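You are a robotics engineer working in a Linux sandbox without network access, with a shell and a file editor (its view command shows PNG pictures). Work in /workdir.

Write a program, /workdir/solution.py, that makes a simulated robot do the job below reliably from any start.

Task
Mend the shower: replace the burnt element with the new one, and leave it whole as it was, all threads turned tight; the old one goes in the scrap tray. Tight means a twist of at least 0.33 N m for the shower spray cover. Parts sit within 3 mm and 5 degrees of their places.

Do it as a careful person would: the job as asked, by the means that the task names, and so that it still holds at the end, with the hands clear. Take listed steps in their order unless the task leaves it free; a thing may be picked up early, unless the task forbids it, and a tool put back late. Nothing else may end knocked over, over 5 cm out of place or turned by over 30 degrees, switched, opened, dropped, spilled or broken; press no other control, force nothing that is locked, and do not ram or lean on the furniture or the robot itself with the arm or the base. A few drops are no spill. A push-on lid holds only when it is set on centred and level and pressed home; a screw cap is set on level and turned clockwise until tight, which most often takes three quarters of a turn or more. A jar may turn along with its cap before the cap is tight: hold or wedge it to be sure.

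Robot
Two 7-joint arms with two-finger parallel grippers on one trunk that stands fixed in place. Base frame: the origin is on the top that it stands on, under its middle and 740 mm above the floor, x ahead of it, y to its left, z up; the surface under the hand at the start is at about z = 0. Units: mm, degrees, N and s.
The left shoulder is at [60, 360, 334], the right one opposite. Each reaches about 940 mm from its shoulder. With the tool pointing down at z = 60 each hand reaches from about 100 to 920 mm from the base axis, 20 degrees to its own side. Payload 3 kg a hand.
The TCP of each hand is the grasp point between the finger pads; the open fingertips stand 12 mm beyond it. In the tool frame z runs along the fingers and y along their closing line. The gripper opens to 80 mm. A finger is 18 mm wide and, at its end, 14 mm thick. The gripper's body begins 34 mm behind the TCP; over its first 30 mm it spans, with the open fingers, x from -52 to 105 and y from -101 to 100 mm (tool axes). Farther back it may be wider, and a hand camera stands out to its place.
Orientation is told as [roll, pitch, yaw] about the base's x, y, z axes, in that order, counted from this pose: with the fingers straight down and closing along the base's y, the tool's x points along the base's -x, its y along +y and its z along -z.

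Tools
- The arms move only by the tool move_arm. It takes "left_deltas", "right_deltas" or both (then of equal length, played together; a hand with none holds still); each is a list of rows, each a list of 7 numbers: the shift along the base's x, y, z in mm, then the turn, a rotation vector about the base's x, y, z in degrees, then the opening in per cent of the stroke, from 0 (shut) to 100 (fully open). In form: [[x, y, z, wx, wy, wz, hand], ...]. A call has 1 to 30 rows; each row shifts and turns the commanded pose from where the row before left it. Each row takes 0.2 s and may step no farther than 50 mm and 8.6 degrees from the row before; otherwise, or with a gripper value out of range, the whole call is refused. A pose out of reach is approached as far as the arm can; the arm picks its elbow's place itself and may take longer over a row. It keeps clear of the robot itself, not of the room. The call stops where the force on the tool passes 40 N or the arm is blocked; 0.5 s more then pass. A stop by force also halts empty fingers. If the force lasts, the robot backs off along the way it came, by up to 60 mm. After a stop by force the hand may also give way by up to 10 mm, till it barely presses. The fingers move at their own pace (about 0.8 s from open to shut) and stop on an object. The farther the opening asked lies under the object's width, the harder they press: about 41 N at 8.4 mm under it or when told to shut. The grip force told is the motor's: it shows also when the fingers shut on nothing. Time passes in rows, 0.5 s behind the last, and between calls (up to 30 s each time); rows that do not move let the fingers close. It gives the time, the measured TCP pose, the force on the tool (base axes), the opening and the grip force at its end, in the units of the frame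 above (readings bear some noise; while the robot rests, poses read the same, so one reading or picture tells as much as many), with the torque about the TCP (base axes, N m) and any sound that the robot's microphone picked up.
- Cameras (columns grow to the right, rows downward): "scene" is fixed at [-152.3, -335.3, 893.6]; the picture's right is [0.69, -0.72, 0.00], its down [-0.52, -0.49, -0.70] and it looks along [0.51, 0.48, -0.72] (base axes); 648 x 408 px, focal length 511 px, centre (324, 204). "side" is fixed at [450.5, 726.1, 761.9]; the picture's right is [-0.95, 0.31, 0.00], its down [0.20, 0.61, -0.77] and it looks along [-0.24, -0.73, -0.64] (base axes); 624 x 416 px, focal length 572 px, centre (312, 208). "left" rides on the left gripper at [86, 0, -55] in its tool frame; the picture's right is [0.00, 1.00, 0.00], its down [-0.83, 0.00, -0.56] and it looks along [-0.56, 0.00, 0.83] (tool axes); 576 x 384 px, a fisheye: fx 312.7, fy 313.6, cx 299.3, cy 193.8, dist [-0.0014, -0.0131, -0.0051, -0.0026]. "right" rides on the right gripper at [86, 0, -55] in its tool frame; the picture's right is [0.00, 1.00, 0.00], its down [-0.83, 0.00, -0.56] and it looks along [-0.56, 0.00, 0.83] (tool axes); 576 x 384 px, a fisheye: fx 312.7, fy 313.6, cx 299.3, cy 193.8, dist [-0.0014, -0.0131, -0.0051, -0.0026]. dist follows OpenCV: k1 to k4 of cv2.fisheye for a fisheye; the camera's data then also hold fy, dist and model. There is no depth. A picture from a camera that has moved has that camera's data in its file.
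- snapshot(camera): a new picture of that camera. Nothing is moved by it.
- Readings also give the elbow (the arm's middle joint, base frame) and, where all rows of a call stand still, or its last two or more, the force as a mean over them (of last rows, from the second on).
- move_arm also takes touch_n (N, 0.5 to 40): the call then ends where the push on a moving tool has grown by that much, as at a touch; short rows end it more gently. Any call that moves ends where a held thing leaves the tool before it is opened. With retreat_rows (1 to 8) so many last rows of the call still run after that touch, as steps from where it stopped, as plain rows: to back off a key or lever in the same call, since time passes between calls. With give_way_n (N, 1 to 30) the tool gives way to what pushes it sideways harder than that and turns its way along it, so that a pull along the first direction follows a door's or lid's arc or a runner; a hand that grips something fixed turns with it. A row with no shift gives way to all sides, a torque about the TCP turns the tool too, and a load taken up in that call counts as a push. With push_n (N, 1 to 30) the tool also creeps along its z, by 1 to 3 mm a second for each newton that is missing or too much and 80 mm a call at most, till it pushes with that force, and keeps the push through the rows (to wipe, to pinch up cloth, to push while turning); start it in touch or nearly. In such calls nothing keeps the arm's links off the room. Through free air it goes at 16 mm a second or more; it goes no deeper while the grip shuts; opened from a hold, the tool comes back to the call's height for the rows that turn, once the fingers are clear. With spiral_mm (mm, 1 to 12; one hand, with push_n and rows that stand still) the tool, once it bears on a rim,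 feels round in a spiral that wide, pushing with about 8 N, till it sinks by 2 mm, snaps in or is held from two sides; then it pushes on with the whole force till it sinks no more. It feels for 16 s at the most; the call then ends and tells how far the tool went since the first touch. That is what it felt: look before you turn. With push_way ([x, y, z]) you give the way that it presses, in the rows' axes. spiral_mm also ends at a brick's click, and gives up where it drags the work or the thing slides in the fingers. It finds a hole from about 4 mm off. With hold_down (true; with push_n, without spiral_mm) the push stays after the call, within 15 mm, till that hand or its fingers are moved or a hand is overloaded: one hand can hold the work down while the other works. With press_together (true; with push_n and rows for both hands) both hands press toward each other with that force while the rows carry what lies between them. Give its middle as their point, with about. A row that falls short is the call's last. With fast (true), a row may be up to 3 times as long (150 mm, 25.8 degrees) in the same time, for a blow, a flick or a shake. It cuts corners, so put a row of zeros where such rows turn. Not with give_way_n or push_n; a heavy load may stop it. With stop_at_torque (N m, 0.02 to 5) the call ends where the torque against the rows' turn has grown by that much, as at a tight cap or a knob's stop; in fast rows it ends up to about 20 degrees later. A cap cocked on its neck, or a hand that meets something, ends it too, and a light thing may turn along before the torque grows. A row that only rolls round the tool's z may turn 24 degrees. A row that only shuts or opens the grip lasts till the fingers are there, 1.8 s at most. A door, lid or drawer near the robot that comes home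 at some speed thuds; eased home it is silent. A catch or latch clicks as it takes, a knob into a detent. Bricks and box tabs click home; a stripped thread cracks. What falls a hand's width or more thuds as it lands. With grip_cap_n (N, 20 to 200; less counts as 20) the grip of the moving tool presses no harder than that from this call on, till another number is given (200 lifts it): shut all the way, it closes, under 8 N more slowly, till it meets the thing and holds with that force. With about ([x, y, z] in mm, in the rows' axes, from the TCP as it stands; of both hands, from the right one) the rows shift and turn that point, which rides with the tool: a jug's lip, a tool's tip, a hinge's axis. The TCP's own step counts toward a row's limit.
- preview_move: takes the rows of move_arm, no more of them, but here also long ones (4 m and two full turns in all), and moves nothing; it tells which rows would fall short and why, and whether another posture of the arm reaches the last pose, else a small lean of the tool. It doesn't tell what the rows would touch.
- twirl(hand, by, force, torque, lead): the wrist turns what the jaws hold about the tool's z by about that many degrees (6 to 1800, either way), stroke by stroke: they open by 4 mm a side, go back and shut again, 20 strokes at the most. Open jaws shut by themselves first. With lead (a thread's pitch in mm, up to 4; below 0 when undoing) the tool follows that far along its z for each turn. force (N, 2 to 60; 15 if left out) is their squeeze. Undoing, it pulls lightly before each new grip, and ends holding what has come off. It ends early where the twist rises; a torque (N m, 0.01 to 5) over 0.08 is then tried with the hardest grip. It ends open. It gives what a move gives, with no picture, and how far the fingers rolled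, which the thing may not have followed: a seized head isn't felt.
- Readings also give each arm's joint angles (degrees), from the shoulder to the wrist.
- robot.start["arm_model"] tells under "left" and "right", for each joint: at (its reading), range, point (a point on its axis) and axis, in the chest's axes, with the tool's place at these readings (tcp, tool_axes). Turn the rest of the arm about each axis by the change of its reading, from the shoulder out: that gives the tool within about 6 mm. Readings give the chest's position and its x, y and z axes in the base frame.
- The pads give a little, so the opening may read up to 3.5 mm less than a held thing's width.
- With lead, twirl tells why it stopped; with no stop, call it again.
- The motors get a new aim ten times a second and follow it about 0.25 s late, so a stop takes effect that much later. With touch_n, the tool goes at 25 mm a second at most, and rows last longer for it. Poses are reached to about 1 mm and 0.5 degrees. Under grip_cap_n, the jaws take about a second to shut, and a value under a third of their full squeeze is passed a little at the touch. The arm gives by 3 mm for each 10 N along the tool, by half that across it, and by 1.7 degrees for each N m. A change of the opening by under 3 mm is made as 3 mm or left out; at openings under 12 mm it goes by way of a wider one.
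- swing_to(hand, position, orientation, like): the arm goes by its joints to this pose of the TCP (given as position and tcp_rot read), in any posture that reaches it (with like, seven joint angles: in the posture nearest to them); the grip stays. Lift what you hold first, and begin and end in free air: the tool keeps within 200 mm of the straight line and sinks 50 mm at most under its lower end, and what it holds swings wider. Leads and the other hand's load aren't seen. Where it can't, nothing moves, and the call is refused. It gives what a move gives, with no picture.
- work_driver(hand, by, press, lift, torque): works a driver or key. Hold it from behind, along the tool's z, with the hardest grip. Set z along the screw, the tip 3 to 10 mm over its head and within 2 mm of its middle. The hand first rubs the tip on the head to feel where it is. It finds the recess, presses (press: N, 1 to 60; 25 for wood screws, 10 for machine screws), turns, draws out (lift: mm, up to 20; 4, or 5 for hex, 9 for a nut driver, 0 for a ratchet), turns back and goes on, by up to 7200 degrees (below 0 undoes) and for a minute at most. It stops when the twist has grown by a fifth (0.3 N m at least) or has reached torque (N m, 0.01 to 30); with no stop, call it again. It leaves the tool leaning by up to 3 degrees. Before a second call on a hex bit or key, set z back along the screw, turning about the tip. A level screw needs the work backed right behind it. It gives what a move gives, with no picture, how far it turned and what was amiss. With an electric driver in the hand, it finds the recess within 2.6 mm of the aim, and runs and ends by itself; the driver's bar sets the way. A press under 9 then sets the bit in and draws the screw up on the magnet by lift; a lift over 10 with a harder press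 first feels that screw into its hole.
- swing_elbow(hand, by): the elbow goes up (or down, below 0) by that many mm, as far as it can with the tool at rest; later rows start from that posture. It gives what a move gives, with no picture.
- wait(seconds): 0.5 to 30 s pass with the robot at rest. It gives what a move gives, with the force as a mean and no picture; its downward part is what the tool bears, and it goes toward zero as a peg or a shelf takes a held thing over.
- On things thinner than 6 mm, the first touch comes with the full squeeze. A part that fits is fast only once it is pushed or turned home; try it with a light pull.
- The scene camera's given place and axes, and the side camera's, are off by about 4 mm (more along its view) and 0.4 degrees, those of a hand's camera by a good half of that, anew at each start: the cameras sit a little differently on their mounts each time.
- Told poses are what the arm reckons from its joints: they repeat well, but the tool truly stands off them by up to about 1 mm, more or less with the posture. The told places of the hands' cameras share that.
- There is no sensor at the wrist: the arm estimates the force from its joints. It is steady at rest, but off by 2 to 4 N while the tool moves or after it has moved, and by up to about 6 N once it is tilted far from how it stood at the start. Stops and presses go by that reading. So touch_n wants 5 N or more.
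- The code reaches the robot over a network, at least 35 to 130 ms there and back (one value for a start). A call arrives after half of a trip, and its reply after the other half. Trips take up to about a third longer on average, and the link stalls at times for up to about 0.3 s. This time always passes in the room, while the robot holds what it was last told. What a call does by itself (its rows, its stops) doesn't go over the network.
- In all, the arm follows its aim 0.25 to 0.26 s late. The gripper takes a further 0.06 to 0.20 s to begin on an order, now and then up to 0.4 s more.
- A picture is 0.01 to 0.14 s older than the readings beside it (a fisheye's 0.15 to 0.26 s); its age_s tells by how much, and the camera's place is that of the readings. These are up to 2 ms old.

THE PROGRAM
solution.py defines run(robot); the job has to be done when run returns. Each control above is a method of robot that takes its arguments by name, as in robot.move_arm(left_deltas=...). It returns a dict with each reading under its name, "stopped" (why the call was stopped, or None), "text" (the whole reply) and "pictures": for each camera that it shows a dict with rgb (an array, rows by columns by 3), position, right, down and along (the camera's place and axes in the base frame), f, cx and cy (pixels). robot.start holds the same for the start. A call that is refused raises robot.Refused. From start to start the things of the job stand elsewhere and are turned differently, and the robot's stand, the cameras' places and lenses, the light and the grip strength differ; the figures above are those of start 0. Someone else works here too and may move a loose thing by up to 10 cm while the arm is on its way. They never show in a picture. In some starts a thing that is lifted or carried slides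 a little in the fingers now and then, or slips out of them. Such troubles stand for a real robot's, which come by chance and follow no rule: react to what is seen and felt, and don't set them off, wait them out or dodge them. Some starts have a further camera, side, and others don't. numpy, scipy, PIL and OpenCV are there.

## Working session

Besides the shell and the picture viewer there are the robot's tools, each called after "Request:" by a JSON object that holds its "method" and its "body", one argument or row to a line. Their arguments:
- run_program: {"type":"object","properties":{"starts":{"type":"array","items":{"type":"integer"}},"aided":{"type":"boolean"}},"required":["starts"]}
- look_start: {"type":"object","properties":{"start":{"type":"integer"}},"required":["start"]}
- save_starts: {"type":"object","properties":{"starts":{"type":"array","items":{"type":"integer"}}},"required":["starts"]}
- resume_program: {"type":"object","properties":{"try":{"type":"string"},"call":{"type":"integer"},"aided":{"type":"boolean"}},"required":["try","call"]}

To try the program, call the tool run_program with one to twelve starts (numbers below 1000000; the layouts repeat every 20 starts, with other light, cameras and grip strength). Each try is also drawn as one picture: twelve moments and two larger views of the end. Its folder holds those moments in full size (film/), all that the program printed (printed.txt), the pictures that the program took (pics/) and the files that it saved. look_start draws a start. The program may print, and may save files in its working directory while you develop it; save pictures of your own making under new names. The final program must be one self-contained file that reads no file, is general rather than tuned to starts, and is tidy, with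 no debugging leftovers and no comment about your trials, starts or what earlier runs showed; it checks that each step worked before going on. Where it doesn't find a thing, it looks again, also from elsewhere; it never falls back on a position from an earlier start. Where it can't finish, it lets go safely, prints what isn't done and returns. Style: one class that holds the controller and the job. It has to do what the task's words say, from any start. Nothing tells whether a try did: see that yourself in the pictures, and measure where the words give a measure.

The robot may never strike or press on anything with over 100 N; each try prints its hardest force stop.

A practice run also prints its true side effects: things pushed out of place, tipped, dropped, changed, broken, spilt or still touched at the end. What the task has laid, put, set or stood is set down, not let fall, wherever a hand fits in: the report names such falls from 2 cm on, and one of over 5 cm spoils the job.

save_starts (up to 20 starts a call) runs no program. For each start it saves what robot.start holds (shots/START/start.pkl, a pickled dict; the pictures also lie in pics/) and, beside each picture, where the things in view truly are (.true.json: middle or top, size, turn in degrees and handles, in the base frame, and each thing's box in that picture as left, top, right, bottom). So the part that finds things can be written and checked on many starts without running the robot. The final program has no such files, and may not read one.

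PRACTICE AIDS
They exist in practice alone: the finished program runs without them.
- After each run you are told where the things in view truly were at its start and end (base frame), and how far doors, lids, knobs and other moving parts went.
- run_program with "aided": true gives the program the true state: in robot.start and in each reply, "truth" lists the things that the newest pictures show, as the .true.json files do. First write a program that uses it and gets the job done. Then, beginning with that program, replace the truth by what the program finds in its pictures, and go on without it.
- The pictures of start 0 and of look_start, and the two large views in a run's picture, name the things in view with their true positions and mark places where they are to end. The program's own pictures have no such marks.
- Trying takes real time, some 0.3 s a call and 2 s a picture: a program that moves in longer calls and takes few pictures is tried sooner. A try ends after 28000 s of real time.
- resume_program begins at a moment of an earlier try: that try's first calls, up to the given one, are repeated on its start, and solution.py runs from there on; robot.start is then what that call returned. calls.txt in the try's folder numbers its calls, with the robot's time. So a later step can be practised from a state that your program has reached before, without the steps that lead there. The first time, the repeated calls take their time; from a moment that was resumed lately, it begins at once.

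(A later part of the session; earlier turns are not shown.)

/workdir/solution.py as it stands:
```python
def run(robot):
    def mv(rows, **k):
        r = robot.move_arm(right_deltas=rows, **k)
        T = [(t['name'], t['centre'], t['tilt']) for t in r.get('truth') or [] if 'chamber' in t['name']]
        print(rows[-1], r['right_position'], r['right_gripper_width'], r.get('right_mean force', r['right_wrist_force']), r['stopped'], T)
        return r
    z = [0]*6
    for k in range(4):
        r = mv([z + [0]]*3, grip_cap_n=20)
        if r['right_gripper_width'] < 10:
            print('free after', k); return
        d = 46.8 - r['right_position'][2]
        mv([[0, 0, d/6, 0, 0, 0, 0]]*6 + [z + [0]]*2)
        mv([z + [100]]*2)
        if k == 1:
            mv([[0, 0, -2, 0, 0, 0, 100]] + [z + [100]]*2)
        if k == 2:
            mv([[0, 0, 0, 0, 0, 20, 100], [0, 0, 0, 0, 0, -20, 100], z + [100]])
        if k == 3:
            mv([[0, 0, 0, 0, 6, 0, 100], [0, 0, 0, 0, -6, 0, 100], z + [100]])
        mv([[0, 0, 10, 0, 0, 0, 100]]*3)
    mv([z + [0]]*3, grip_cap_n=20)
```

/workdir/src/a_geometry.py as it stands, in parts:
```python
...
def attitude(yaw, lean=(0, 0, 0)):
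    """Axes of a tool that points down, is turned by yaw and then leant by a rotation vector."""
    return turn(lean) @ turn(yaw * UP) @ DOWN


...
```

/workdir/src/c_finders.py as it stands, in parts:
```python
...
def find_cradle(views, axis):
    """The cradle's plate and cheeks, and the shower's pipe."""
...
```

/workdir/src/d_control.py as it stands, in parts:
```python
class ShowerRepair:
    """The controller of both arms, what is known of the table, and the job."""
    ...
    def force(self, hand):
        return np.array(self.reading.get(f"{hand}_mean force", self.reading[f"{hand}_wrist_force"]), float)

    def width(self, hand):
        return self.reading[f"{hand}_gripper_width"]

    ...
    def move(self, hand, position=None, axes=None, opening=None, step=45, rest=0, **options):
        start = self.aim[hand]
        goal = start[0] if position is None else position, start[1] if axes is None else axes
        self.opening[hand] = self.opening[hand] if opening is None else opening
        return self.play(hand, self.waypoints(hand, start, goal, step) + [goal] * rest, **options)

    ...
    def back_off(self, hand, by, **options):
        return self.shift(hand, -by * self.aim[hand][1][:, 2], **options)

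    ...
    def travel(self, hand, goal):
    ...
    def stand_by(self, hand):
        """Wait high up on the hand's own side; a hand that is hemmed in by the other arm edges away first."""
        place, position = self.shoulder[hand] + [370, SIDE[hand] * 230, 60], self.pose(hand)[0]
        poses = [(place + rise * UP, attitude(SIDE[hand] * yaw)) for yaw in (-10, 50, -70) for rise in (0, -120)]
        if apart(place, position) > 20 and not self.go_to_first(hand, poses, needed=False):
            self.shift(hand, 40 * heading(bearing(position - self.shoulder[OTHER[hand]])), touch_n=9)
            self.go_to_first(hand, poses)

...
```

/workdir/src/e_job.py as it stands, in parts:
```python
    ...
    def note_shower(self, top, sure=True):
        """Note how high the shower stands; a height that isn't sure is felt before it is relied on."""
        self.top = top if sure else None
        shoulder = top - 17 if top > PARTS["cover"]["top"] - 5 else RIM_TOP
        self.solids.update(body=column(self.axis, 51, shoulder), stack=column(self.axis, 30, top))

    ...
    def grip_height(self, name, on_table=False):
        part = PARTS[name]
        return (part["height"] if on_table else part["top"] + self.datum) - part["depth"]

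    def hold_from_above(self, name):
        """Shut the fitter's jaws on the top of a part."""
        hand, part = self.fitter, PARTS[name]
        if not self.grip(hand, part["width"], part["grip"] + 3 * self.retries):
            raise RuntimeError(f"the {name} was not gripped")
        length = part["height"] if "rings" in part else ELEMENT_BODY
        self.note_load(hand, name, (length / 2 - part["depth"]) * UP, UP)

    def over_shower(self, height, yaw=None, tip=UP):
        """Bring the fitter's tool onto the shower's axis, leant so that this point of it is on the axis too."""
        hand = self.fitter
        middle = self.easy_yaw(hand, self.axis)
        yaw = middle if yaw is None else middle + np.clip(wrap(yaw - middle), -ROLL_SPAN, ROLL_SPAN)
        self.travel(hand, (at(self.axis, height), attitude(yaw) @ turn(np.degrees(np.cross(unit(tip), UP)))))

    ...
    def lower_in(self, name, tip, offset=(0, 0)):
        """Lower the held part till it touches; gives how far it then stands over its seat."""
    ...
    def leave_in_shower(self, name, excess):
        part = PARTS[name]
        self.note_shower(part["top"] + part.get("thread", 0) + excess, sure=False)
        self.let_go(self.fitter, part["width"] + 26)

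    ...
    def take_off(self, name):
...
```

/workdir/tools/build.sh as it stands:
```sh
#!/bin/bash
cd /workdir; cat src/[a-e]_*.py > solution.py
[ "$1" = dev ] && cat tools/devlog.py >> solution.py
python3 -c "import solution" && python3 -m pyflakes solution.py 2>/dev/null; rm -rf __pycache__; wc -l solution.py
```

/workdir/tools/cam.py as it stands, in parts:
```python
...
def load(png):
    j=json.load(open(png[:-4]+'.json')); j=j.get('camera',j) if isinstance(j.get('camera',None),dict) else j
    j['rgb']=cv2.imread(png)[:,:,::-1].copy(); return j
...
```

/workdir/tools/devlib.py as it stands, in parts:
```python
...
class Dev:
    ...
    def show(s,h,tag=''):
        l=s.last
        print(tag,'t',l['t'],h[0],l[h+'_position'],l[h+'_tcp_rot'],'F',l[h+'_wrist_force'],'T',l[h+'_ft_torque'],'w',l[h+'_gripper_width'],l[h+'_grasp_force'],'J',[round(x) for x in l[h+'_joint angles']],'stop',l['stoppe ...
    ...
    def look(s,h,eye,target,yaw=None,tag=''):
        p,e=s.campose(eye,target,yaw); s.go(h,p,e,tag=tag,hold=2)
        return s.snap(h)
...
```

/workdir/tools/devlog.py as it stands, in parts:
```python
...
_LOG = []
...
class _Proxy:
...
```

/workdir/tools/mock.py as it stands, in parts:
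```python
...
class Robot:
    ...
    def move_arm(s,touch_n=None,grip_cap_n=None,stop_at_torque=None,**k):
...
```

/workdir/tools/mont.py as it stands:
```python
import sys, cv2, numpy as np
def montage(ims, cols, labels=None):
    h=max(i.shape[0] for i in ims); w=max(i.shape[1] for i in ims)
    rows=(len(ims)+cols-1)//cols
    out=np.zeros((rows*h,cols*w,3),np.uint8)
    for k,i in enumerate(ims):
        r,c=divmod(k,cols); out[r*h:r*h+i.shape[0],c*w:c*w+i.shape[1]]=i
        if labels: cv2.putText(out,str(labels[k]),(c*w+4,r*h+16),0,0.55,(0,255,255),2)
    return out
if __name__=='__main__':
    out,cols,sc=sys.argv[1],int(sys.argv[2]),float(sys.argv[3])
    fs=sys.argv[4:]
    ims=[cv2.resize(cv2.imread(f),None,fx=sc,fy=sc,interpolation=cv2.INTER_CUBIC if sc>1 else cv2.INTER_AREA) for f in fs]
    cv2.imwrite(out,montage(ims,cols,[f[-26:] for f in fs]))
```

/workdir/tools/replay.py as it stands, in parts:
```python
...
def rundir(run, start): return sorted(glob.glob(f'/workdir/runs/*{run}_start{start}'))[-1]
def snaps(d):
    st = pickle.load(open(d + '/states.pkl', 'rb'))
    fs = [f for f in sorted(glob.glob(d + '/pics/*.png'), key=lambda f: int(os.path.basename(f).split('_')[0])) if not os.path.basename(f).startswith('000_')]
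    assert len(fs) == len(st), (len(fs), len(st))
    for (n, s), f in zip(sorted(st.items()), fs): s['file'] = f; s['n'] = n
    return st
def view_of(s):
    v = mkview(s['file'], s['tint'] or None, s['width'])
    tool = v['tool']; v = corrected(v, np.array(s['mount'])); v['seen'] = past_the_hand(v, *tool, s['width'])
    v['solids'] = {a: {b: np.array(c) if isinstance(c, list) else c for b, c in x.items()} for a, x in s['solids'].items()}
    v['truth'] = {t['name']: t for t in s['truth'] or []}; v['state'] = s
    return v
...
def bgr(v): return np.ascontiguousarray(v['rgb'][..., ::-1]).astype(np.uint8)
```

```bash
cd /workdir && cat > tools/resume.py <<'E'
"""resume.py run start call script.py: builds a solution.py that restores the job's state and runs script's body(job)."""
import sys, pickle, glob, re, subprocess, numpy as np
run, start, call, script = sys.argv[1], sys.argv[2], int(sys.argv[3]), sys.argv[4]
d = sorted(glob.glob(f'/workdir/runs/*{run}_start{start}'))[-1]
st = pickle.load(open(d + '/states.pkl', 'rb')); log = open(d + '/log.txt').read()
near = st[max(n for n in st if n <= call)]
last = {s['hand']: s for n, s in sorted(st.items())}
fitter = re.search(r'over_shower\(.*\n(?:.*\n)*?\s*#\d+ move_ (\w)', log).group(1)
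datum = float(re.search(r'touch_down -> ([\d.]+)', log).group(1)) - 166
s0 = pickle.load(open(f'/workdir/shots/{int(start) % 20}/start.pkl', 'rb'))
state = dict(solids={a: {b: (float(c) if isinstance(c, np.floating) else c) for b, c in v.items()} for a, v in near['solids'].items()}, mount={h: last[h]['mount'] for h in last}, tint={h: last[h]['tint'] for h in last},
             fitter={'l': 'left', 'r': 'right'}[fitter], datum=datum, arm={h: dict(point=np.array(s0['arm_model'][h]['point']).tolist()) for h in last}, chest=list(map(float, s0['chest position'])))
subprocess.run(['/workdir/tools/build.sh', 'dev'])
open('/workdir/solution.py', 'a').write(f'''
inf = np.inf
_STATE = {state!r}
{open(script).read()}
def run(robot):
    import pickle
    robot.start.setdefault('arm_model', _STATE['arm']); robot.start.setdefault('chest position', _STATE['chest'])
    p = _Proxy(robot); job = p.job = ShowerRepair(p)
    job.solids.update({{a: {{b: np.array(c) if isinstance(c, list) else c for b, c in x.items()}} for a, x in _STATE['solids'].items()}})
    job.mount = {{h: np.array(m) for h, m in _STATE['mount'].items()}}; job.tint = _STATE['tint']; job.datum = _STATE['datum']
    job.fitter = _STATE['fitter']; job.helper = OTHER[job.fitter]; job.axis = job.solids['stack']['centre']; job.top = job.solids['stack']['top']
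    job.places = {{a: s['centre'] for a, s in job.solids.items() if a in PARTS or a == 'tray'}}
    job.opening = {{h: min(80, job.width(h)) for h in SIDE}}
    def overview():
        for hand in SIDE:
            axes = attitude(0, (0, 28, 0)); job.stand_by(OTHER[hand]); job.opening[hand] = 0
            job.travel(hand, (np.array([220, SIDE[hand] * 175, 440]) - axes @ CAMERA, axes)); job.overview.append(job.look(hand))
        job.solids.update(find_cradle(job.overview, job.axis))
    job.take_overview = overview
    try: body(job)
    except Exception:
        _LOG.append(_tb.format_exc()); print('FAILED', _tb.format_exc().splitlines()[-1], 'call', p.n)
    finally:
        print('t', job.reading['t'], 'calls', p.n)
        open('log.txt', 'w').write('\\n'.join(_LOG) + '\\n'); pickle.dump(p.states, open('states.pkl', 'wb'))
''')
print(state['fitter'], datum, list(state['solids']))
E
cat > exp/cling.py <<'E'
def body(job):
    h, name = job.fitter, 'chamber'
    job.note_shower(133)
    job.hold_from_above(name)
    length = job.grip_height(name, on_table=True)
    job.over_shower(PARTS[name]['below'] + length + 10)
    ex = job.lower_in(name, length * UP); print('excess', ex)
    job.leave_in_shower(name, ex); print('width', job.width(h), job.force(h))
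    job.back_off(h, 30, step=10)
    job.move(h, opening=0, rest=1, grip_cap_n=20); print('shut', job.width(h))
    job.take_off(name)
    job.move(h, opening=0, rest=1, grip_cap_n=20); print('shut', job.width(h))
E
sed -i 's/^    job.note_shower(133)/    job.note_shower(133); job.free_places = lambda *a: np.array([[400., -540, 1]])/' exp/cling.py; python3 tools/resume.py 029 52 135 exp/cling.py
```

```text
1578 solution.py
right 0.5 ['left', 'right', 'trunk', 'body', 'stack', 'leaflet', 'plate', 'cheeks', 'pipe', 'tray', 'rest', 'studs', 'new element', 'cover', 'strainer']
```

Request:
{"method": "resume_program", "body": {
  "try": "029_start52",
  "call": 135,
  "aided": true
}}

```text
start 52: the program ran to its end; ended at 308 s after 98 calls; force stops 0; side effects: pe chamber is still touched; picture: runs/031_start52/film.png
truly, at the start (base frame, mm): new element middle [56.0, -147.0, 12.0], turned -57.0 degrees; shower spray cover middle [175.0, 0.0, 121.0], turned -90.0 degrees; scrap top [160.0, 185.0, 4.0], turned -90.0 degrees; electric shower leaflet middle [514.0, -91.0, 133.0], turned -98.0 degrees
truly, at the end (base frame, mm): red shower seal middle [472.0, 191.0, 120.0], turned 133.0 degrees; shower strainer middle [341.0, 100.0, 6.0], turned -103.0 degrees; new element middle [56.0, -147.0, 12.0], turned -57.0 degrees; blue heating chamber middle [472.0, 192.0, 120.0], turned 130.0 degrees; shower spray cover middle [480.0, -480.0, 34.0], turned 76.0 degrees; burnt element middle [175.0, 0.0, 111.0], turned -88.0 degrees; scrap top [160.0, 185.0, 4.0], turned -90.0 degrees; electric shower leaflet middle [514.0, -91.0, 133.0], turned -98.0 degrees; scrap tray middle [160.0, 185.0, 15.0], turned -90.0 degrees
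excess 0.19999999999998863
width 69.5 [ 0.76 -0.4   1.84]
shut 43.7
FAILED RuntimeError: the chamber was not found standing call 98
t 308.0 calls 98
```

```bash
cd /workdir && head -48 runs/031_start52/log.txt | sed 's/^ *//; s/move_ //' | cut -c1-170; python3 - <<'E'
exec(open('/workdir/tools/replay.py').read())
st=snaps(rundir('031','52')); print([(n,s['stack'][1]) for n,s in st.items()][:6])
n=sorted(st)[0]; im=bgr(view_of(st[n])); cv2.imwrite('/workdir/v/show.png',cv2.resize(im[200:384,100:520],None,fx=3,fy=3,interpolation=cv2.INTER_CUBIC))
E
```

```text
hold_from_above(chamber)
grip(right, 43.50, 30)
#1 r n3 grip_cap_n=30 t211 [401.1,-540.1,75.9] [-0.1,0.0,17.4] F[-0.63,1.14,0.31] w43.7 g31.6 J[-12,8,-14,158,8,14,-51] 
grip -> True
over_shower(190)
#2 r n2  t212 [400.6,-540.5,142.5] [-0.1,0.0,17.4] F[-1.0,0.3,-1.3] w43.7 g31.0 J[-11,-6,-17,159,-4,26,-42] 
held blue heating chamber [400.0, -541.0, 124.0] t2
#3 r n20  t217 [174.5,0.8,205.3] [0.1,0.1,117.2] F[1.2,-1.4,0.2] w43.7 g31.0 J[48,-19,26,158,13,40,-54] 
held blue heating chamber [175.0, 0.0, 186.0] t1
#4 r n1  t218 [174.4,1.5,190.2] [0.2,0.1,117.1] F[0.9,-0.2,0.9] w43.7 g30.9 J[48,-16,27,158,12,37,-53] 
held blue heating chamber [175.0, 1.0, 171.0] t1
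lower_in(chamber, [0.00 0.00 47.0])
approach(right, [174.8 1.09 143.5], step=5)
#5 r n10 touch_n=9 t220 [174.5,1.2,143.0] [0.2,0.1,117.1] F[1.1,-0.3,1.1] w43.6 g30.7 J[45,-7,29,160,8,27,-50] 
held blue heating chamber [175.0, 1.0, 124.0] t1
approach -> True
touch_down(right, 133.50)
approach(right, [174.8 1.09 136.5], step=3)
#6 r n3 touch_n=9 t222 [174.6,1.1,136.4] [0.2,0.1,117.1] F[0.3,-0.7,2.2] w43.6 g30.7 J[45,-6,29,160,7,26,-49] 
held blue heating chamber [175.0, 0.0, 118.0] t1
approach -> True
press(right, 127.50, 4.50)
#7 r n3  t223 [174.5,1.2,136.5] [0.2,0.1,117.1] F[0.36,-0.61,2.17] w43.6 g30.8 J[45,-6,29,160,7,26,-49] 
held blue heating chamber [175.0, 1.0, 118.0] t1
#8 r n3  t224 [174.5,1.4,134.7] [0.2,0.1,117.1] F[0.42,-0.62,2.21] w43.6 g30.3 J[45,-6,29,160,6,25,-49] 
held blue heating chamber [175.0, 1.0, 116.0] t1
#9 r n3  t225 [174.5,1.1,133.5] [0.3,0.1,117.1] F[-0.23,-1.22,0.41] w43.6 g30.6 J[45,-5,29,160,6,25,-49] 
held blue heating chamber [175.0, 0.0, 115.0] t1
#10 r n3  t227 [174.3,1.1,132.9] [0.3,0.1,117.1] F[-0.38,-1.65,3.65] w43.6 g30.5 J[45,-5,29,160,6,25,-49] 
held blue heating chamber [175.0, 0.0, 114.0] t1
#11 r n3  t228 [174.3,1.2,132.7] [0.4,0.1,117.1] F[-0.88,-2.5,6.95] w43.6 g30.1 J[45,-5,29,160,6,25,-49] 
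held blue heating chamber [175.0, 0.0, 114.0] t1
press -> (4.78, False)
#12 r n1  t229 [174.2,1.1,133.0] [0.3,0.1,117.1] F[-0.6,-1.9,2.4] w43.6 g30.2 J[45,-5,29,160,6,25,-49] 
held blue heating chamber [175.0, 0.0, 114.0] t1
touch_down -> 132.70
lower_in -> 0.20
leave_in_shower(chamber, 0.20)
#13 r n2  t230 [174.2,1.0,133.1] [-0.2,0.2,117.1] F[0.76,-0.4,1.84] w69.5 g0.0 J[45,-5,29,160,5,24,-48] {'heard': 'pop'}
#14 r n3  t231 [174.2,1.5,162.9] [-0.3,0.2,117.1] F[0.9,0.7,-0.3] w69.5 g0.2 J[46,-11,28,160,10,31,-51] 
#15 r n2 grip_cap_n=20 t233 [174.3,1.2,162.2] [0.2,-0.4,117.1] F[0.55,0.14,-0.42] w43.7 g18.4 J[47,-11,28,160,11,30,-53] 
take_off(chamber)
feel_top()
over_shower(168.70, 117.10)
#16 r n1  t234 [174.1,1.1,177.8] [0.2,0.0,117.1] F[1.0,-1.0,-0.8] w43.7 g18.8 J[47,-14,27,159,12,34,-53] 
#17 r n1  t235 [174.9,1.3,177.4] [-0.3,0.1,117.1] F[1.1,0.4,0.5] w43.7 g18.7 J[47,-14,27,159,11,34,-52] 
#18 r n1  t236 [174.5,1.0,169.4] [-0.3,0.1,117.1] F[1.1,-1.1,1.9] w43.7 g17.7 J[47,-13,28,160,10,32,-52] 
#19 r n1 grip_cap_n=20 t237 [174.5,0.9,169.2] [-0.3,0.1,117.1] F[1.04,-1.09,1.76] w43.7 g18.1 J[47,-13,28,160,10,32,-52] 
[(39, 'views_of'), (43, 'views_of'), (48, 'views_of'), (52, 'views_of'), (64, 'views_of'), (68, 'views_of')]
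```

View /workdir/v/show.png

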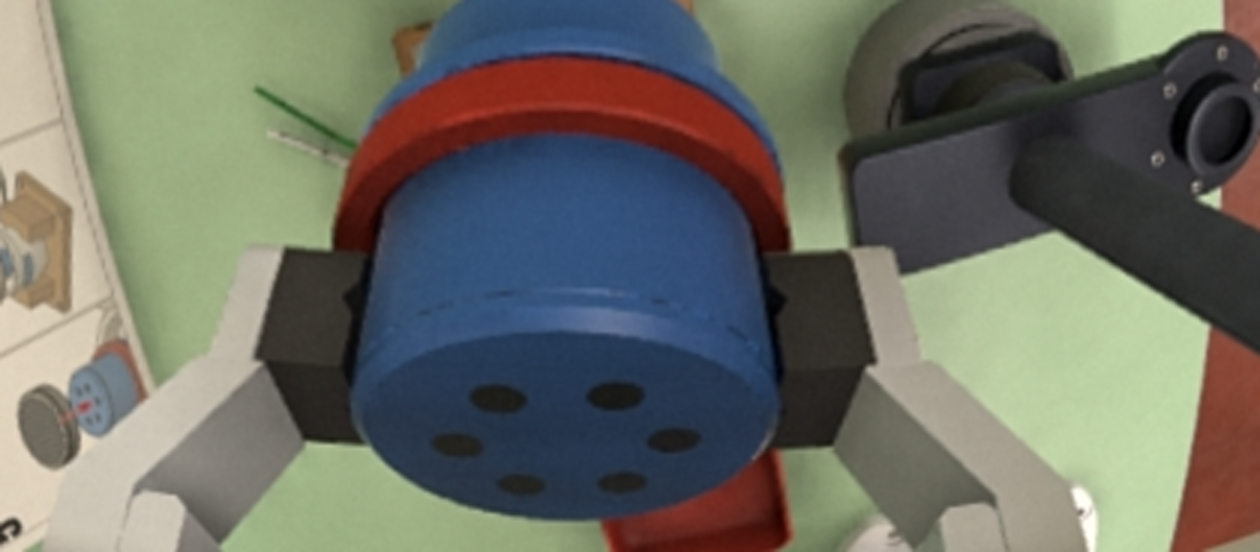

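```bash
cd /workdir && sed -n '270,276p' runs/029_start52/log.txt | sed 's/^ *//; s/move_ //' | cut -c1-150; cat > solution.py <<'E'
import numpy as np
def run(robot):
    def mv(rows, **k):
        return robot.move_arm(right_deltas=rows, **k)
    z = [0]*6
    r = mv([z + [0]]*3, grip_cap_n=20); print('first', r['right_gripper_width'], r['right_grasp_force'], r.get('heard'))
    mv([[0, 0, 6, 0, 0, 0, 0]]*11)
    for row in ([[0, -30, 0, 0, 0, -5, 0]]*0):
        pass
    mv([[12, -25, 0, 0, 0, -4, 0]]*12)
    r = mv([[0, 0, -10, 0, 0, 0, 0]]*14)
    r = mv([[0, 0, (47.6 - r['right_position'][2])/5, 0, 0, 0, 0]]*5 + [z + [0]]*2)
    print(r['right_position'], r['right_mean force'])
    def clings():
        mv([z + [100]]*2); mv([[0, 0, 10, 0, 0, 0, 100]]*3)
        r = mv([z + [0]]*2, grip_cap_n=20)
        if r['right_gripper_width'] > 10: return True
        mv([z + [100]]*2); mv([[0, 0, -10, 0, 0, 0, 100]]*3)
    if clings(): print('clings after take-off'); return
    way = 1
    for cap in (20, 30, 40, 60, 200):
        for k in range(12):
            way = 1 if k < 6 else -1
            mv([[0, 0, 0, 0, 0, 7.3*way + 0.37, 100]])
            r = mv([z + [0]]*3, grip_cap_n=cap)
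            mv([[0, 0, -2.5, 0, 0, 0, 0], z + [0], [0, 0, 2.5, 0, 0, 0, 0]])
            mv([z + [100]]*2)
            if k % 4 == 3 and clings(): print('clings', cap, k); return
        print('free', cap, r['right_gripper_width'], r['right_grasp_force'])
E
```

```text
#118 r n7 touch_n=9 t185 [173.9,1.7,132.7] [0.4,0.2,117.2] F[-0.6,0.6,2.6] w69.4 g0.1 J[42,-5,32,160,7,25,-50] 
approach -> True
#119 r n1  t186 [175.3,0.9,132.7] [0.4,0.2,117.2] F[-0.4,0.5,3.4] w69.4 g0.0 J[42,-5,32,160,7,25,-50] 
#120 r n1  t187 [175.3,0.9,132.7] [0.4,0.2,117.2] F[-0.4,0.5,3.4] w69.4 g0.0 J[42,-5,32,160,7,25,-50] 
#121 r n1  t188 [174.3,0.8,131.5] [0.4,0.2,117.2] F[0.2,1.0,4.0] w69.4 g0.0 J[42,-5,32,160,7,25,-50] 
lift_off(chamber)
hold_from_above(chamber)
```

Request:
{"method": "resume_program", "body": {
  "try": "029_start52",
  "call": 121,
  "aided": true
}}

```text
start 52: the program ran to its end; ended at 337 s after 92 calls; force stops 0; side effects: pe chamber is still touched; picture: runs/032_start52/film.png
truly, at the start (base frame, mm): new element middle [56.0, -147.0, 12.0], turned -57.0 degrees; shower spray cover middle [175.0, 0.0, 121.0], turned -90.0 degrees; scrap top [160.0, 185.0, 4.0], turned -90.0 degrees; electric shower leaflet middle [514.0, -91.0, 133.0], turned -98.0 degrees
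truly, at the end (base frame, mm): red shower seal middle [316.0, -292.0, 59.0], turned -115.0 degrees; shower strainer middle [341.0, 100.0, 6.0], turned -103.0 degrees; new element middle [56.0, -147.0, 12.0], turned -57.0 degrees; blue heating chamber middle [316.0, -292.0, 58.0], turned -115.0 degrees; shower spray cover middle [480.0, -480.0, 34.0], turned 76.0 degrees; burnt element middle [175.0, 0.0, 110.0], turned -90.0 degrees; electric shower leaflet middle [514.0, -91.0, 133.0], turned -98.0 degrees
first 43.6 18.9 None
[318.4, -298.6, 47.3] [0.36, -0.61, 2.56]
free 20 43.6 18.2
clings 30 3
```

```bash
cd /workdir; ls; wc -l src/*; cat tools/build.sh; ls runs 2>/dev/null | tail -5
```

```text
exp
pics
runs
shots
solution.py
src
start0
tools
v
  175 src/a_geometry.py
  239 src/b_vision.py
  107 src/c_finders.py
  313 src/d_control.py
  666 src/e_job.py
 1500 total
#!/bin/bash
cd /workdir; cat src/[a-e]_*.py > solution.py
[ "$1" = dev ] && cat tools/devlog.py >> solution.py
python3 -c "import solution" && python3 -m pyflakes solution.py 2>/dev/null; rm -rf __pycache__; wc -l solution.py
029_start56
029_start57
030_start52
031_start52
032_start52
```

```bash
cd /workdir; cat src/a_*.py src/b_*.py
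```

```text
"""Mends the electric shower with two arms.

One hand, the fitter, takes off the cover, the strainer and the chamber with its seal, lays the
burnt element in the scrap tray and builds the shower up again. The other hand, the helper, picks
up the new element, passes it over head first and shows the fitter where its pins are.
Lengths are in mm, angles in degrees, forces in N.
"""
import itertools

import cv2
import numpy as np
from scipy import ndimage
from scipy.optimize import least_squares, minimize
from scipy.spatial.transform import Rotation

UP = np.array([0.0, 0.0, 1.0])
DOWN = np.diag([-1.0, 1.0, -1.0])
SIDE = {"left": 1, "right": -1}
OTHER = {"left": "right", "right": "left"}
CAMERA = np.array([86.0, 0.0, -55.0])
CAMERA_SLANT = 34
FINGERTIP = 12
STRIDE = 35
ROLL_MIDDLE, ROLL_SPAN = -45, 142
WORK_AREA = (300, 0), (340, 680)

# The parts. top: height in the whole shower; below: height of the shower once the part is off;
# depth: how far under its top it is gripped; grip and push: forces to hold it and to snap it home;
# thread: how far it is screwed down; look: the material that shows it; rings: its outline as (height, radius).
ELEMENT = dict(top=133, below=97, height=47, depth=8, width=22)
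PARTS = {
    "cover": dict(top=154, below=143, height=67, depth=8, width=57, grip=40, thread=6.3, look="pale",
                  rings=((0, 50.5), (22, 50), (38, 42), (67, 28))),
    "strainer": dict(top=143, below=140, height=11, depth=-2.5, width=49, grip=25, look="pale",
                     rings=((10, 23.5), (11, 23.5))),
    "chamber": dict(top=140, below=133, height=55, depth=8, width=43.5, grip=30, push=36, look="blue",
                    rings=((31, 22), (55, 22))),
    "burnt element": dict(ELEMENT, grip=25, look="dark"),
    "new element": dict(ELEMENT, grip=40, push=34, look="pale"),
}
ELEMENTS = "burnt element", "new element"
RIM_TOP, SOCKET_TOP, BOARD_TOP, TRAY_FLOOR, LOOSE_TOP = 97, 92, 14, 4, 80
HOLE_RINGS = np.array([6.5, 13.5, 20.5])
ELEMENT_RADIUS, ELEMENT_BODY, PIN_LENGTH, PIN_SPACING = 11.5, 41, 6, 12
PINS_OUT = (ELEMENT_BODY + PIN_LENGTH) / 2
SHALLOWEST = FINGERTIP + 3.5
PITCH, TIGHT = 2, 0.55


# Geometry

def turn(vector):
    """The matrix of a rotation vector."""
    return Rotation.from_rotvec(np.asarray(vector, float), degrees=True).as_matrix()


def heading(angle):
    return np.array([np.cos(np.radians(angle)), np.sin(np.radians(angle)), 0.0])


def bearing(vector):
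    return np.degrees(np.arctan2(vector[1], vector[0]))


def wrap(angle, period=360):
    return (angle + period / 2) % period - period / 2


def unit(vector):
    return vector / max(np.linalg.norm(vector), 1e-9)


def at(point, height):
    return np.array([point[0], point[1], height], float)


def apart(a, b):
    """Distance in plan."""
    return float(np.hypot(a[0] - b[0], a[1] - b[1]))


def attitude(yaw, lean=(0, 0, 0)):
    """Axes of a tool that points down, is turned by yaw and then leant by a rotation vector."""
    return turn(lean) @ turn(yaw * UP) @ DOWN


def yaw_and_lean(axes):
    lean = unit(np.cross(-UP, axes[:, 2])) * np.degrees(np.arccos(np.clip(-axes[2, 2], -1, 1)))
    return bearing(-(turn(-lean) @ axes)[:, 0]), lean


def circle(centre, axis, radius, count=32):
    first = unit(np.cross(axis, UP if abs(axis[2]) < 0.9 else heading(0)))
    angles = np.linspace(0, 2 * np.pi, count, endpoint=False)[:, None]
    return centre + radius * (np.cos(angles) * first + np.sin(angles) * np.cross(axis, first))


def plan_grid(centre, half, step):
    """Points in plan, indexed by x and then y."""
    lines = [c + np.arange(-h, h + step / 2, step) for c, h in zip(centre[:2], half)]
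    return np.stack(np.meshgrid(*lines, indexing="ij"), -1)


def raised(points, height):
    return np.concatenate([points[..., :2], np.full(points.shape[:-1] + (1,), float(height))], -1)


def ramp(value, low, high):
    return np.clip((value - low) / (high - low), 0, 1)


def refine(cost, start, steps, limits=None):
    """A least cost close to start, sought in steps of about these sizes."""
    options = dict(initial_simplex=np.vstack([start, start + np.diag(steps)]), xatol=0.2, fatol=2e-3, maxfev=200)
    return minimize(cost, start, method="Nelder-Mead", bounds=limits, options=options).x


# Obstacles: upright prisms with rounded corners, which may be hollow or have a front that leans back

def block(centre, yaw, half, top, rounding=0.0, slope=None, wall=np.inf):
    return dict(centre=np.array(centre[:2], float), yaw=yaw, half=np.array(half, float), top=top,
                rounding=rounding, slope=slope, wall=wall)


def column(centre, radius, top):
    return block(centre, 0, (radius, radius), top, radius)


def distance_to(solid, points):
    """Signed distance of points from a prism."""
    local = (points[..., :2] - solid["centre"]) @ turn(solid["yaw"] * UP)[:2, :2]
    beyond = np.abs(local) - solid["half"] + solid["rounding"]
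    side = np.linalg.norm(np.maximum(beyond, 0), axis=-1) + np.minimum(beyond.max(-1), 0) - solid["rounding"]
    side = np.maximum(side, -side - solid["wall"])
    over = points[..., 2] - solid["top"]
    gap = np.hypot(np.maximum(side, 0), np.maximum(over, 0)) + np.minimum(np.maximum(side, over), 0)
    if solid["slope"]:
        face = points[..., 2] - solid["slope"] * (local[..., 0] + solid["half"][0])
        gap = np.maximum(gap, face / np.hypot(1, solid["slope"]))
    return gap


def box_points(xs, ys, zs, step):
    lines = [np.linspace(a, b, int(np.ceil((b - a) / step)) + 1) for a, b in (xs, ys, zs)]
    return np.array(list(itertools.product(*lines)))


FINGER_POINTS = np.concatenate([
    box_points((-9, 9), (0, 13), (-5, 12), 9), box_points((-10, 10), (12, 26), (-30, -20), 14)])
BODY_POINTS = np.concatenate([
    box_points((-17, 17), (-100, 100), (-34, -34), 17), box_points((-21, 21), (-101, 101), (-105, -60), 42),
    box_points((-52, -52), (-16, 16), (-79, -44), 18), box_points((-25, 25), (-95, 95), (-155, -125), 50),
    *[[(x, -14, z), (x, 14, z)] for x, z in ((97, -48), (109, -68), (73, -60), (86, -81), (50, -78))],
    *[circle(z * UP, UP, 52, 10) for z in (-140, -180, -220, -265)]])


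def finger_points(width):
    """Points on both fingers, in the tool's frame."""
    finger = FINGER_POINTS + [0, width / 2, 0]
    return np.concatenate([finger, finger * [1, -1, 1]])


def footprint(part):
    """The radius that a part takes up in plan."""
    return max(28, part["rings"][0][1]) if "rings" in part else 27


def element_points(centre, axis):
    """Points on an element whose body has this middle and whose pins point along axis."""
    tips = circle(centre + (ELEMENT_BODY / 2 + PIN_LENGTH) * axis, axis, PIN_SPACING / 2)
    return np.concatenate([cylinder(centre, axis, ELEMENT_RADIUS, ELEMENT_BODY), tips])[::2]


def cylinder(centre, axis, radius, length):
    return np.concatenate([circle(centre + end * length / 2 * axis, axis, radius) for end in (-1, 1)])


# Pictures

def distortion(angle, view):
    return angle * np.polyval([*view["dist"][::-1], 1], angle ** 2)


def project(view, points):
    """Column and row of points in a fisheye picture."""
    local = (points - view["origin"]) @ view["axes"].T
    radial = np.hypot(local[..., 0], local[..., 1]) + 1e-9
    angle = np.minimum(np.arctan2(radial, local[..., 2]), 1.35)
    return view["centre"] + view["focal"] * local[..., :2] * (distortion(angle, view) / radial)[..., None]


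def rays(view, pixels):
    flat = (pixels - view["centre"]) / view["focal"]
    radial = np.linalg.norm(flat, axis=-1) + 1e-9
    angle = radial
    for _ in range(6):
        angle = angle + radial - distortion(angle, view)
    return np.concatenate([flat * (np.sin(angle) / radial)[..., None], np.cos(angle)[..., None]], -1) @ view["axes"]


def pick(image, pixels):
    return ndimage.map_coordinates(image, [pixels[..., 1], pixels[..., 0]], order=1)


def sample(view, name, points):
    return pick(view[name], project(view, points))


def tints(rgb):
    """Log brightness, and the logs of red and of blue over green."""
    logs = np.log(cv2.GaussianBlur(np.asarray(rgb, np.float32), (0, 0), 0.8) + 4)
    return logs.mean(-1), logs[..., 0] - logs[..., 1], logs[..., 2] - logs[..., 1]


def materials(rgb, table_tint):
    """How much each pixel looks like each material, judged against the table's own tint."""
    light, red, blue = tints(rgb)
    red, blue = red - table_tint[0], blue - table_tint[1]
    grey = ramp(blue + 0.25 * np.minimum(red, 0.2), 0.06, 0.17) * ramp(red, 0.62, 0.5) * ramp(blue - red, 0.36, 0.26)
    dark = ramp(np.median(light) - light, 1.05, 1.35) * ramp(red, 0.75, 0.55) * ramp(blue - red, 0.6, 0.3)
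    return dict(light=light, pale=grey * (1 - dark), dark=dark,
                table=(1 - grey) * ramp(red, 0.3, 0.2) * ramp(np.abs(blue), 0.2, 0.12),
                wood=ramp(red, 0.2, 0.3) * ramp(red, 0.72, 0.6) * ramp(blue, 0.06, 0),
                red=ramp(red, 0.55, 0.75), blue=ramp(blue - red, 0.3, 0.6),
                brass=ramp(-blue, 0.1, 0.8), warm=ramp(red - blue / 2, 0, 0.7))


def all_rays(view, step):
    rows, columns = view["light"].shape
    lines = [np.arange(step / 2 - 0.5, count, step) for count in (columns, rows)]
    return rays(view, np.stack(np.meshgrid(*lines), -1))


def full_size(view, mask):
    return cv2.resize(mask.astype(np.float32), view["light"].shape[::-1], interpolation=cv2.INTER_LINEAR)


def past_the_hand(view, position, axes, width):
    """The pixels that the camera's own hand doesn't fill."""
    way, eye = all_rays(view, 2) @ axes, (view["origin"] - position) @ axes
    hidden = way[..., 2] < -0.36 * way[..., 0]
    for x in np.linspace(-10, 10, 9):
        reach = (x - eye[0]) / np.minimum(way[..., 0], -1e-6)
        y, z = np.abs(eye[1] + reach * way[..., 1]) - width / 2, eye[2] + reach * way[..., 2]
        hidden |= (z < 14) & (y > -2) & (y < 17 + 14 * ramp(z, 0, -20))
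    return full_size(view, ~hidden)


def without(view, solids, floor=0):
    """The view with what these solids hide of the level at floor marked as unseen."""
    way = all_rays(view, 4)
    length = (view["origin"][2] - floor) / np.maximum(-way[..., 2], 1e-6)
    gone, free = np.zeros_like(length), length < 1500
    while (going := free & (gone < length)).any():
        points = view["origin"] + gone[going, None] * way[going]
        gap = np.min([distance_to(solid, points) for solid in solids], 0)
        free[going] = gap > 2
        gone[going] += np.maximum(gap, 6)
    return dict(view, seen=view["seen"] * full_size(view, free))


def in_any(views, name, points):
    return np.max([sample(view, name, points) * sample(view, "seen", points) for view in views], 0)


def in_all(views, name, points):
    """The least share of a material among the views that show each point; 0 where none does."""
    seen = np.array([sample(view, "seen", points) > 0.5 for view in views])
    return np.where(seen, [sample(view, name, points) for view in views], 1).min(0) * seen.any(0)


def filtered(image, kernel):
    return cv2.filter2D(image.astype(np.float32), -1, (kernel / kernel.sum()).astype(np.float32),
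                        borderType=cv2.BORDER_CONSTANT)


def ring_mean(image, step, inner, outer):
    radius = np.linalg.norm(plan_grid((0, 0), [step * np.ceil(outer / step)] * 2, step), axis=-1)
    return filtered(image, (radius >= inner) & (radius <= outer))


def peak(image):
    return np.unravel_index(np.argmax(image), image.shape)


def fit_box(inside, outside, grid, half, yaws, band, front_only=False):
    """Score, centre and yaw of the rectangle that has the one map just inside it and the other just outside."""
    step = grid[1, 0, 0] - grid[0, 0, 0]
    cells = plan_grid((0, 0), [step * np.ceil((np.hypot(*half) + band) / step)] * 2, step)
    best = (-1, None, None)
    for yaw in yaws:
        local = cells @ turn(yaw * UP)[:2, :2]
        edge = (np.abs(local) - half).max(-1)
        used = (np.abs(edge) < band) & ((local[..., 0] < 40 - half[0]) | (not front_only))
        score = filtered(inside, used & (edge < 0)) * filtered(outside, used & (edge >= 0))
        best = max(best, (float(score.max()), grid[peak(score)], yaw), key=lambda found: found[0])
    return best


def blobs(image, grid, count, spacing):
    """Places and strengths of the strongest peaks of a map on a regular grid."""
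    step = np.linalg.norm(grid[1, 0] - grid[0, 0])
    top = (image == ndimage.maximum_filter(image, 2 * int(spacing / step) + 1)) & (image > 0)
    top[[0, -1]] = top[:, [0, -1]] = False
    found = []
    for i, j in sorted(np.argwhere(top).tolist(), key=lambda cell: -image[tuple(cell)])[:count]:
        place = grid[i, j].copy()
        for a, b in (((i - 1, j), (i + 1, j)), ((i, j - 1), (i, j + 1))):
            bend = max(2 * image[i, j] - image[a] - image[b], 1e-9)
            place += (grid[b] - grid[i, j]) * (image[b] - image[a]) / (2 * bend)
        found.append((place, float(image[i, j])))
    return found


def dark_spots(view, centre, reach, size, count):
    """The darkest spots of about this radius on the level plane round centre."""
    step = size / 3
    grid = raised(plan_grid(centre, (reach, reach), step), centre[2])
    light = sample(view, "light", grid)
    depth = ndimage.gaussian_filter(light, 5) - ndimage.gaussian_filter(light, 2)
    return blobs(depth * (ndimage.minimum_filter(sample(view, "seen", grid), 9) > 0.9), grid, count, 2 * size)


def spray_holes(view, near, reach=15):
    """The middle of the cover's three rings of holes, in space, or None."""
    spots = np.array([place for place, _ in dark_spots(view, near, reach + 24, 1.1, 90)]).reshape(-1, 3)[:, :2]
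    if len(spots) < 20:
        return None

    def misses(fit, points):
        radius = np.linalg.norm(points - fit[..., None, :2], axis=-1) / fit[..., 2:]
        return radius - HOLE_RINGS[np.abs(radius[..., None] - HOLE_RINGS).argmin(-1)]

    tries = np.concatenate([raised(plan_grid(near, (reach, reach), 0.7), s).reshape(-1, 3) for s in (0.92, 0.96, 1, 1.04, 1.08)])
    fit = tries[np.argmax(np.exp(-2 * misses(tries, spots) ** 2).sum(-1))]
    for limit in (1.2, 0.6):
        holes = spots[np.abs(misses(fit, spots)) < limit]
        if len(holes) < 24:
            return None
        fit = least_squares(misses, fit, args=(holes,), loss="soft_l1", f_scale=0.15).x
    if np.median(np.abs(misses(fit, holes))) > 0.17:
        return None
    return view["origin"] + (at(fit, near[2]) - view["origin"]) / fit[2]


def outline_contrast(view, name, points, band):
    """Along the outline of the points' convex hull: how much more of a material lies inside than outside."""
    pixels = project(view, points)
    hull = pixels[cv2.convexHull(pixels.astype(np.float32), returnPoints=False)[:, 0]]
    edges = np.roll(hull, -1, 0) - hull
    lengths = np.linalg.norm(edges, axis=1) + 1e-9
    pieces = np.ceil(lengths / 2).astype(int)
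    edge = np.repeat(np.arange(len(hull)), pieces)
    share = (np.arange(len(edge)) - (np.cumsum(pieces) - pieces)[edge] + 0.5) / pieces[edge]
    line = hull[edge] + share[:, None] * edges[edge]
    scale = view["focal"][0] / np.linalg.norm(points.mean(0) - view["origin"])
    outward = (edges[:, ::-1] * [1, -1] / lengths[:, None])[edge] * max(band * scale, 1.5)
    probes = line + np.array([-1, -0.4, 0.4, 1])[:, None, None] * outward
    weights = (lengths / pieces)[edge] * pick(view["seen"], probes).min(0) / lengths.sum()
    return weights @ (np.array([0.5, 0.5, -0.5, -0.5]) @ pick(view[name], probes)), weights.sum()


def fit_outline(views, name, shape, start, steps, cost=lambda fit: 0, bands=(4, 1.5)):
    """Fit the convex bodies shape(fit) to a material's outline; gives the fit and its contrast."""
    def contrast(fit, band):
        found = np.array([outline_contrast(view, name, body, band) for body in shape(fit) for view in views])
        return found[:, 0].mean() / max(found[:, 1].mean(), 0.4)

    fit = np.array(start, float)
    for band in bands:
        fit = refine(lambda tried: cost(tried) - contrast(tried, band), fit, np.array(steps) * band / 4)
    return fit, contrast(fit, bands[-1])


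def corrected(view, error):
    """The view with its camera shifted and turned, in its own axes, by the error of its mount."""
    return dict(view, origin=view["origin"] + error[:3] @ view["axes"], axes=turn(error[3:]) @ view["axes"])


def fit_mount(sightings, height):
    """The mount's error and the place of a mark at a known height, from (view, place seen) pairs."""
    def misses(fit):
        mark, out = at(fit[6:], height), [fit[:3] / 3, fit[3:6] / 0.25]
        for view, seen in sightings:
            true, told = corrected(view, fit[:6]), view["axes"] @ (seen - view["origin"])
            miss = true["axes"] @ (mark - true["origin"]) - told
            along = (miss @ unit(told)) * unit(told)
            out.append((miss - along) / 0.2 + along / (0.4 * (np.linalg.norm(told) / 140) ** 2))
        return np.concatenate(out)

    fit = least_squares(misses, np.r_[np.zeros(6), sightings[0][1][:2]], loss="soft_l1", f_scale=2)
    return fit.x[:6], fit.x[6:], float(np.abs(fit.fun[6:]).max())


def find_pair(view, values, centre, axes, reach):
    """Two spots of high value a pin spacing apart, on the plane of axes' x and y through centre.

    Gives their middle and the direction of their line in that plane, or None.
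    """
    step, half = 0.4, reach + PIN_SPACING
    plane = plan_grid((0, 0), (half, half), step)
    image = pick(values, project(view, centre + plane @ axes[:, :2].T))
    image = ndimage.gaussian_filter(image, 1 / step) - ndimage.gaussian_filter(image, 4 / step)
    middles = plan_grid((0, 0), (reach, reach), 0.6).reshape(-1, 1, 2)
    arms = np.array([PIN_SPACING / 2 * heading(angle)[:2] for angle in range(0, 180, 6)])
    pairs = np.array([middles + arms, middles - arms]).reshape(2, -1, 2)
    strengths = pick(image, (pairs[..., ::-1] + half) / step).min(0)
    if strengths.max() < 0.15:
        return None
    spots, weights = pairs[:, strengths.argmax()], np.maximum(image - 0.3 * strengths.max(), 0)
    for _ in range(3):
        near = weights * (np.linalg.norm(plane - spots[:, None, None], axis=-1) < 5.5)
        spots = np.tensordot(near, plane, 2) / near.sum((1, 2))[:, None]
    return (spots.mean(0), bearing(spots[0] - spots[1])) if abs(apart(*spots) - PIN_SPACING) < 2 else None
```

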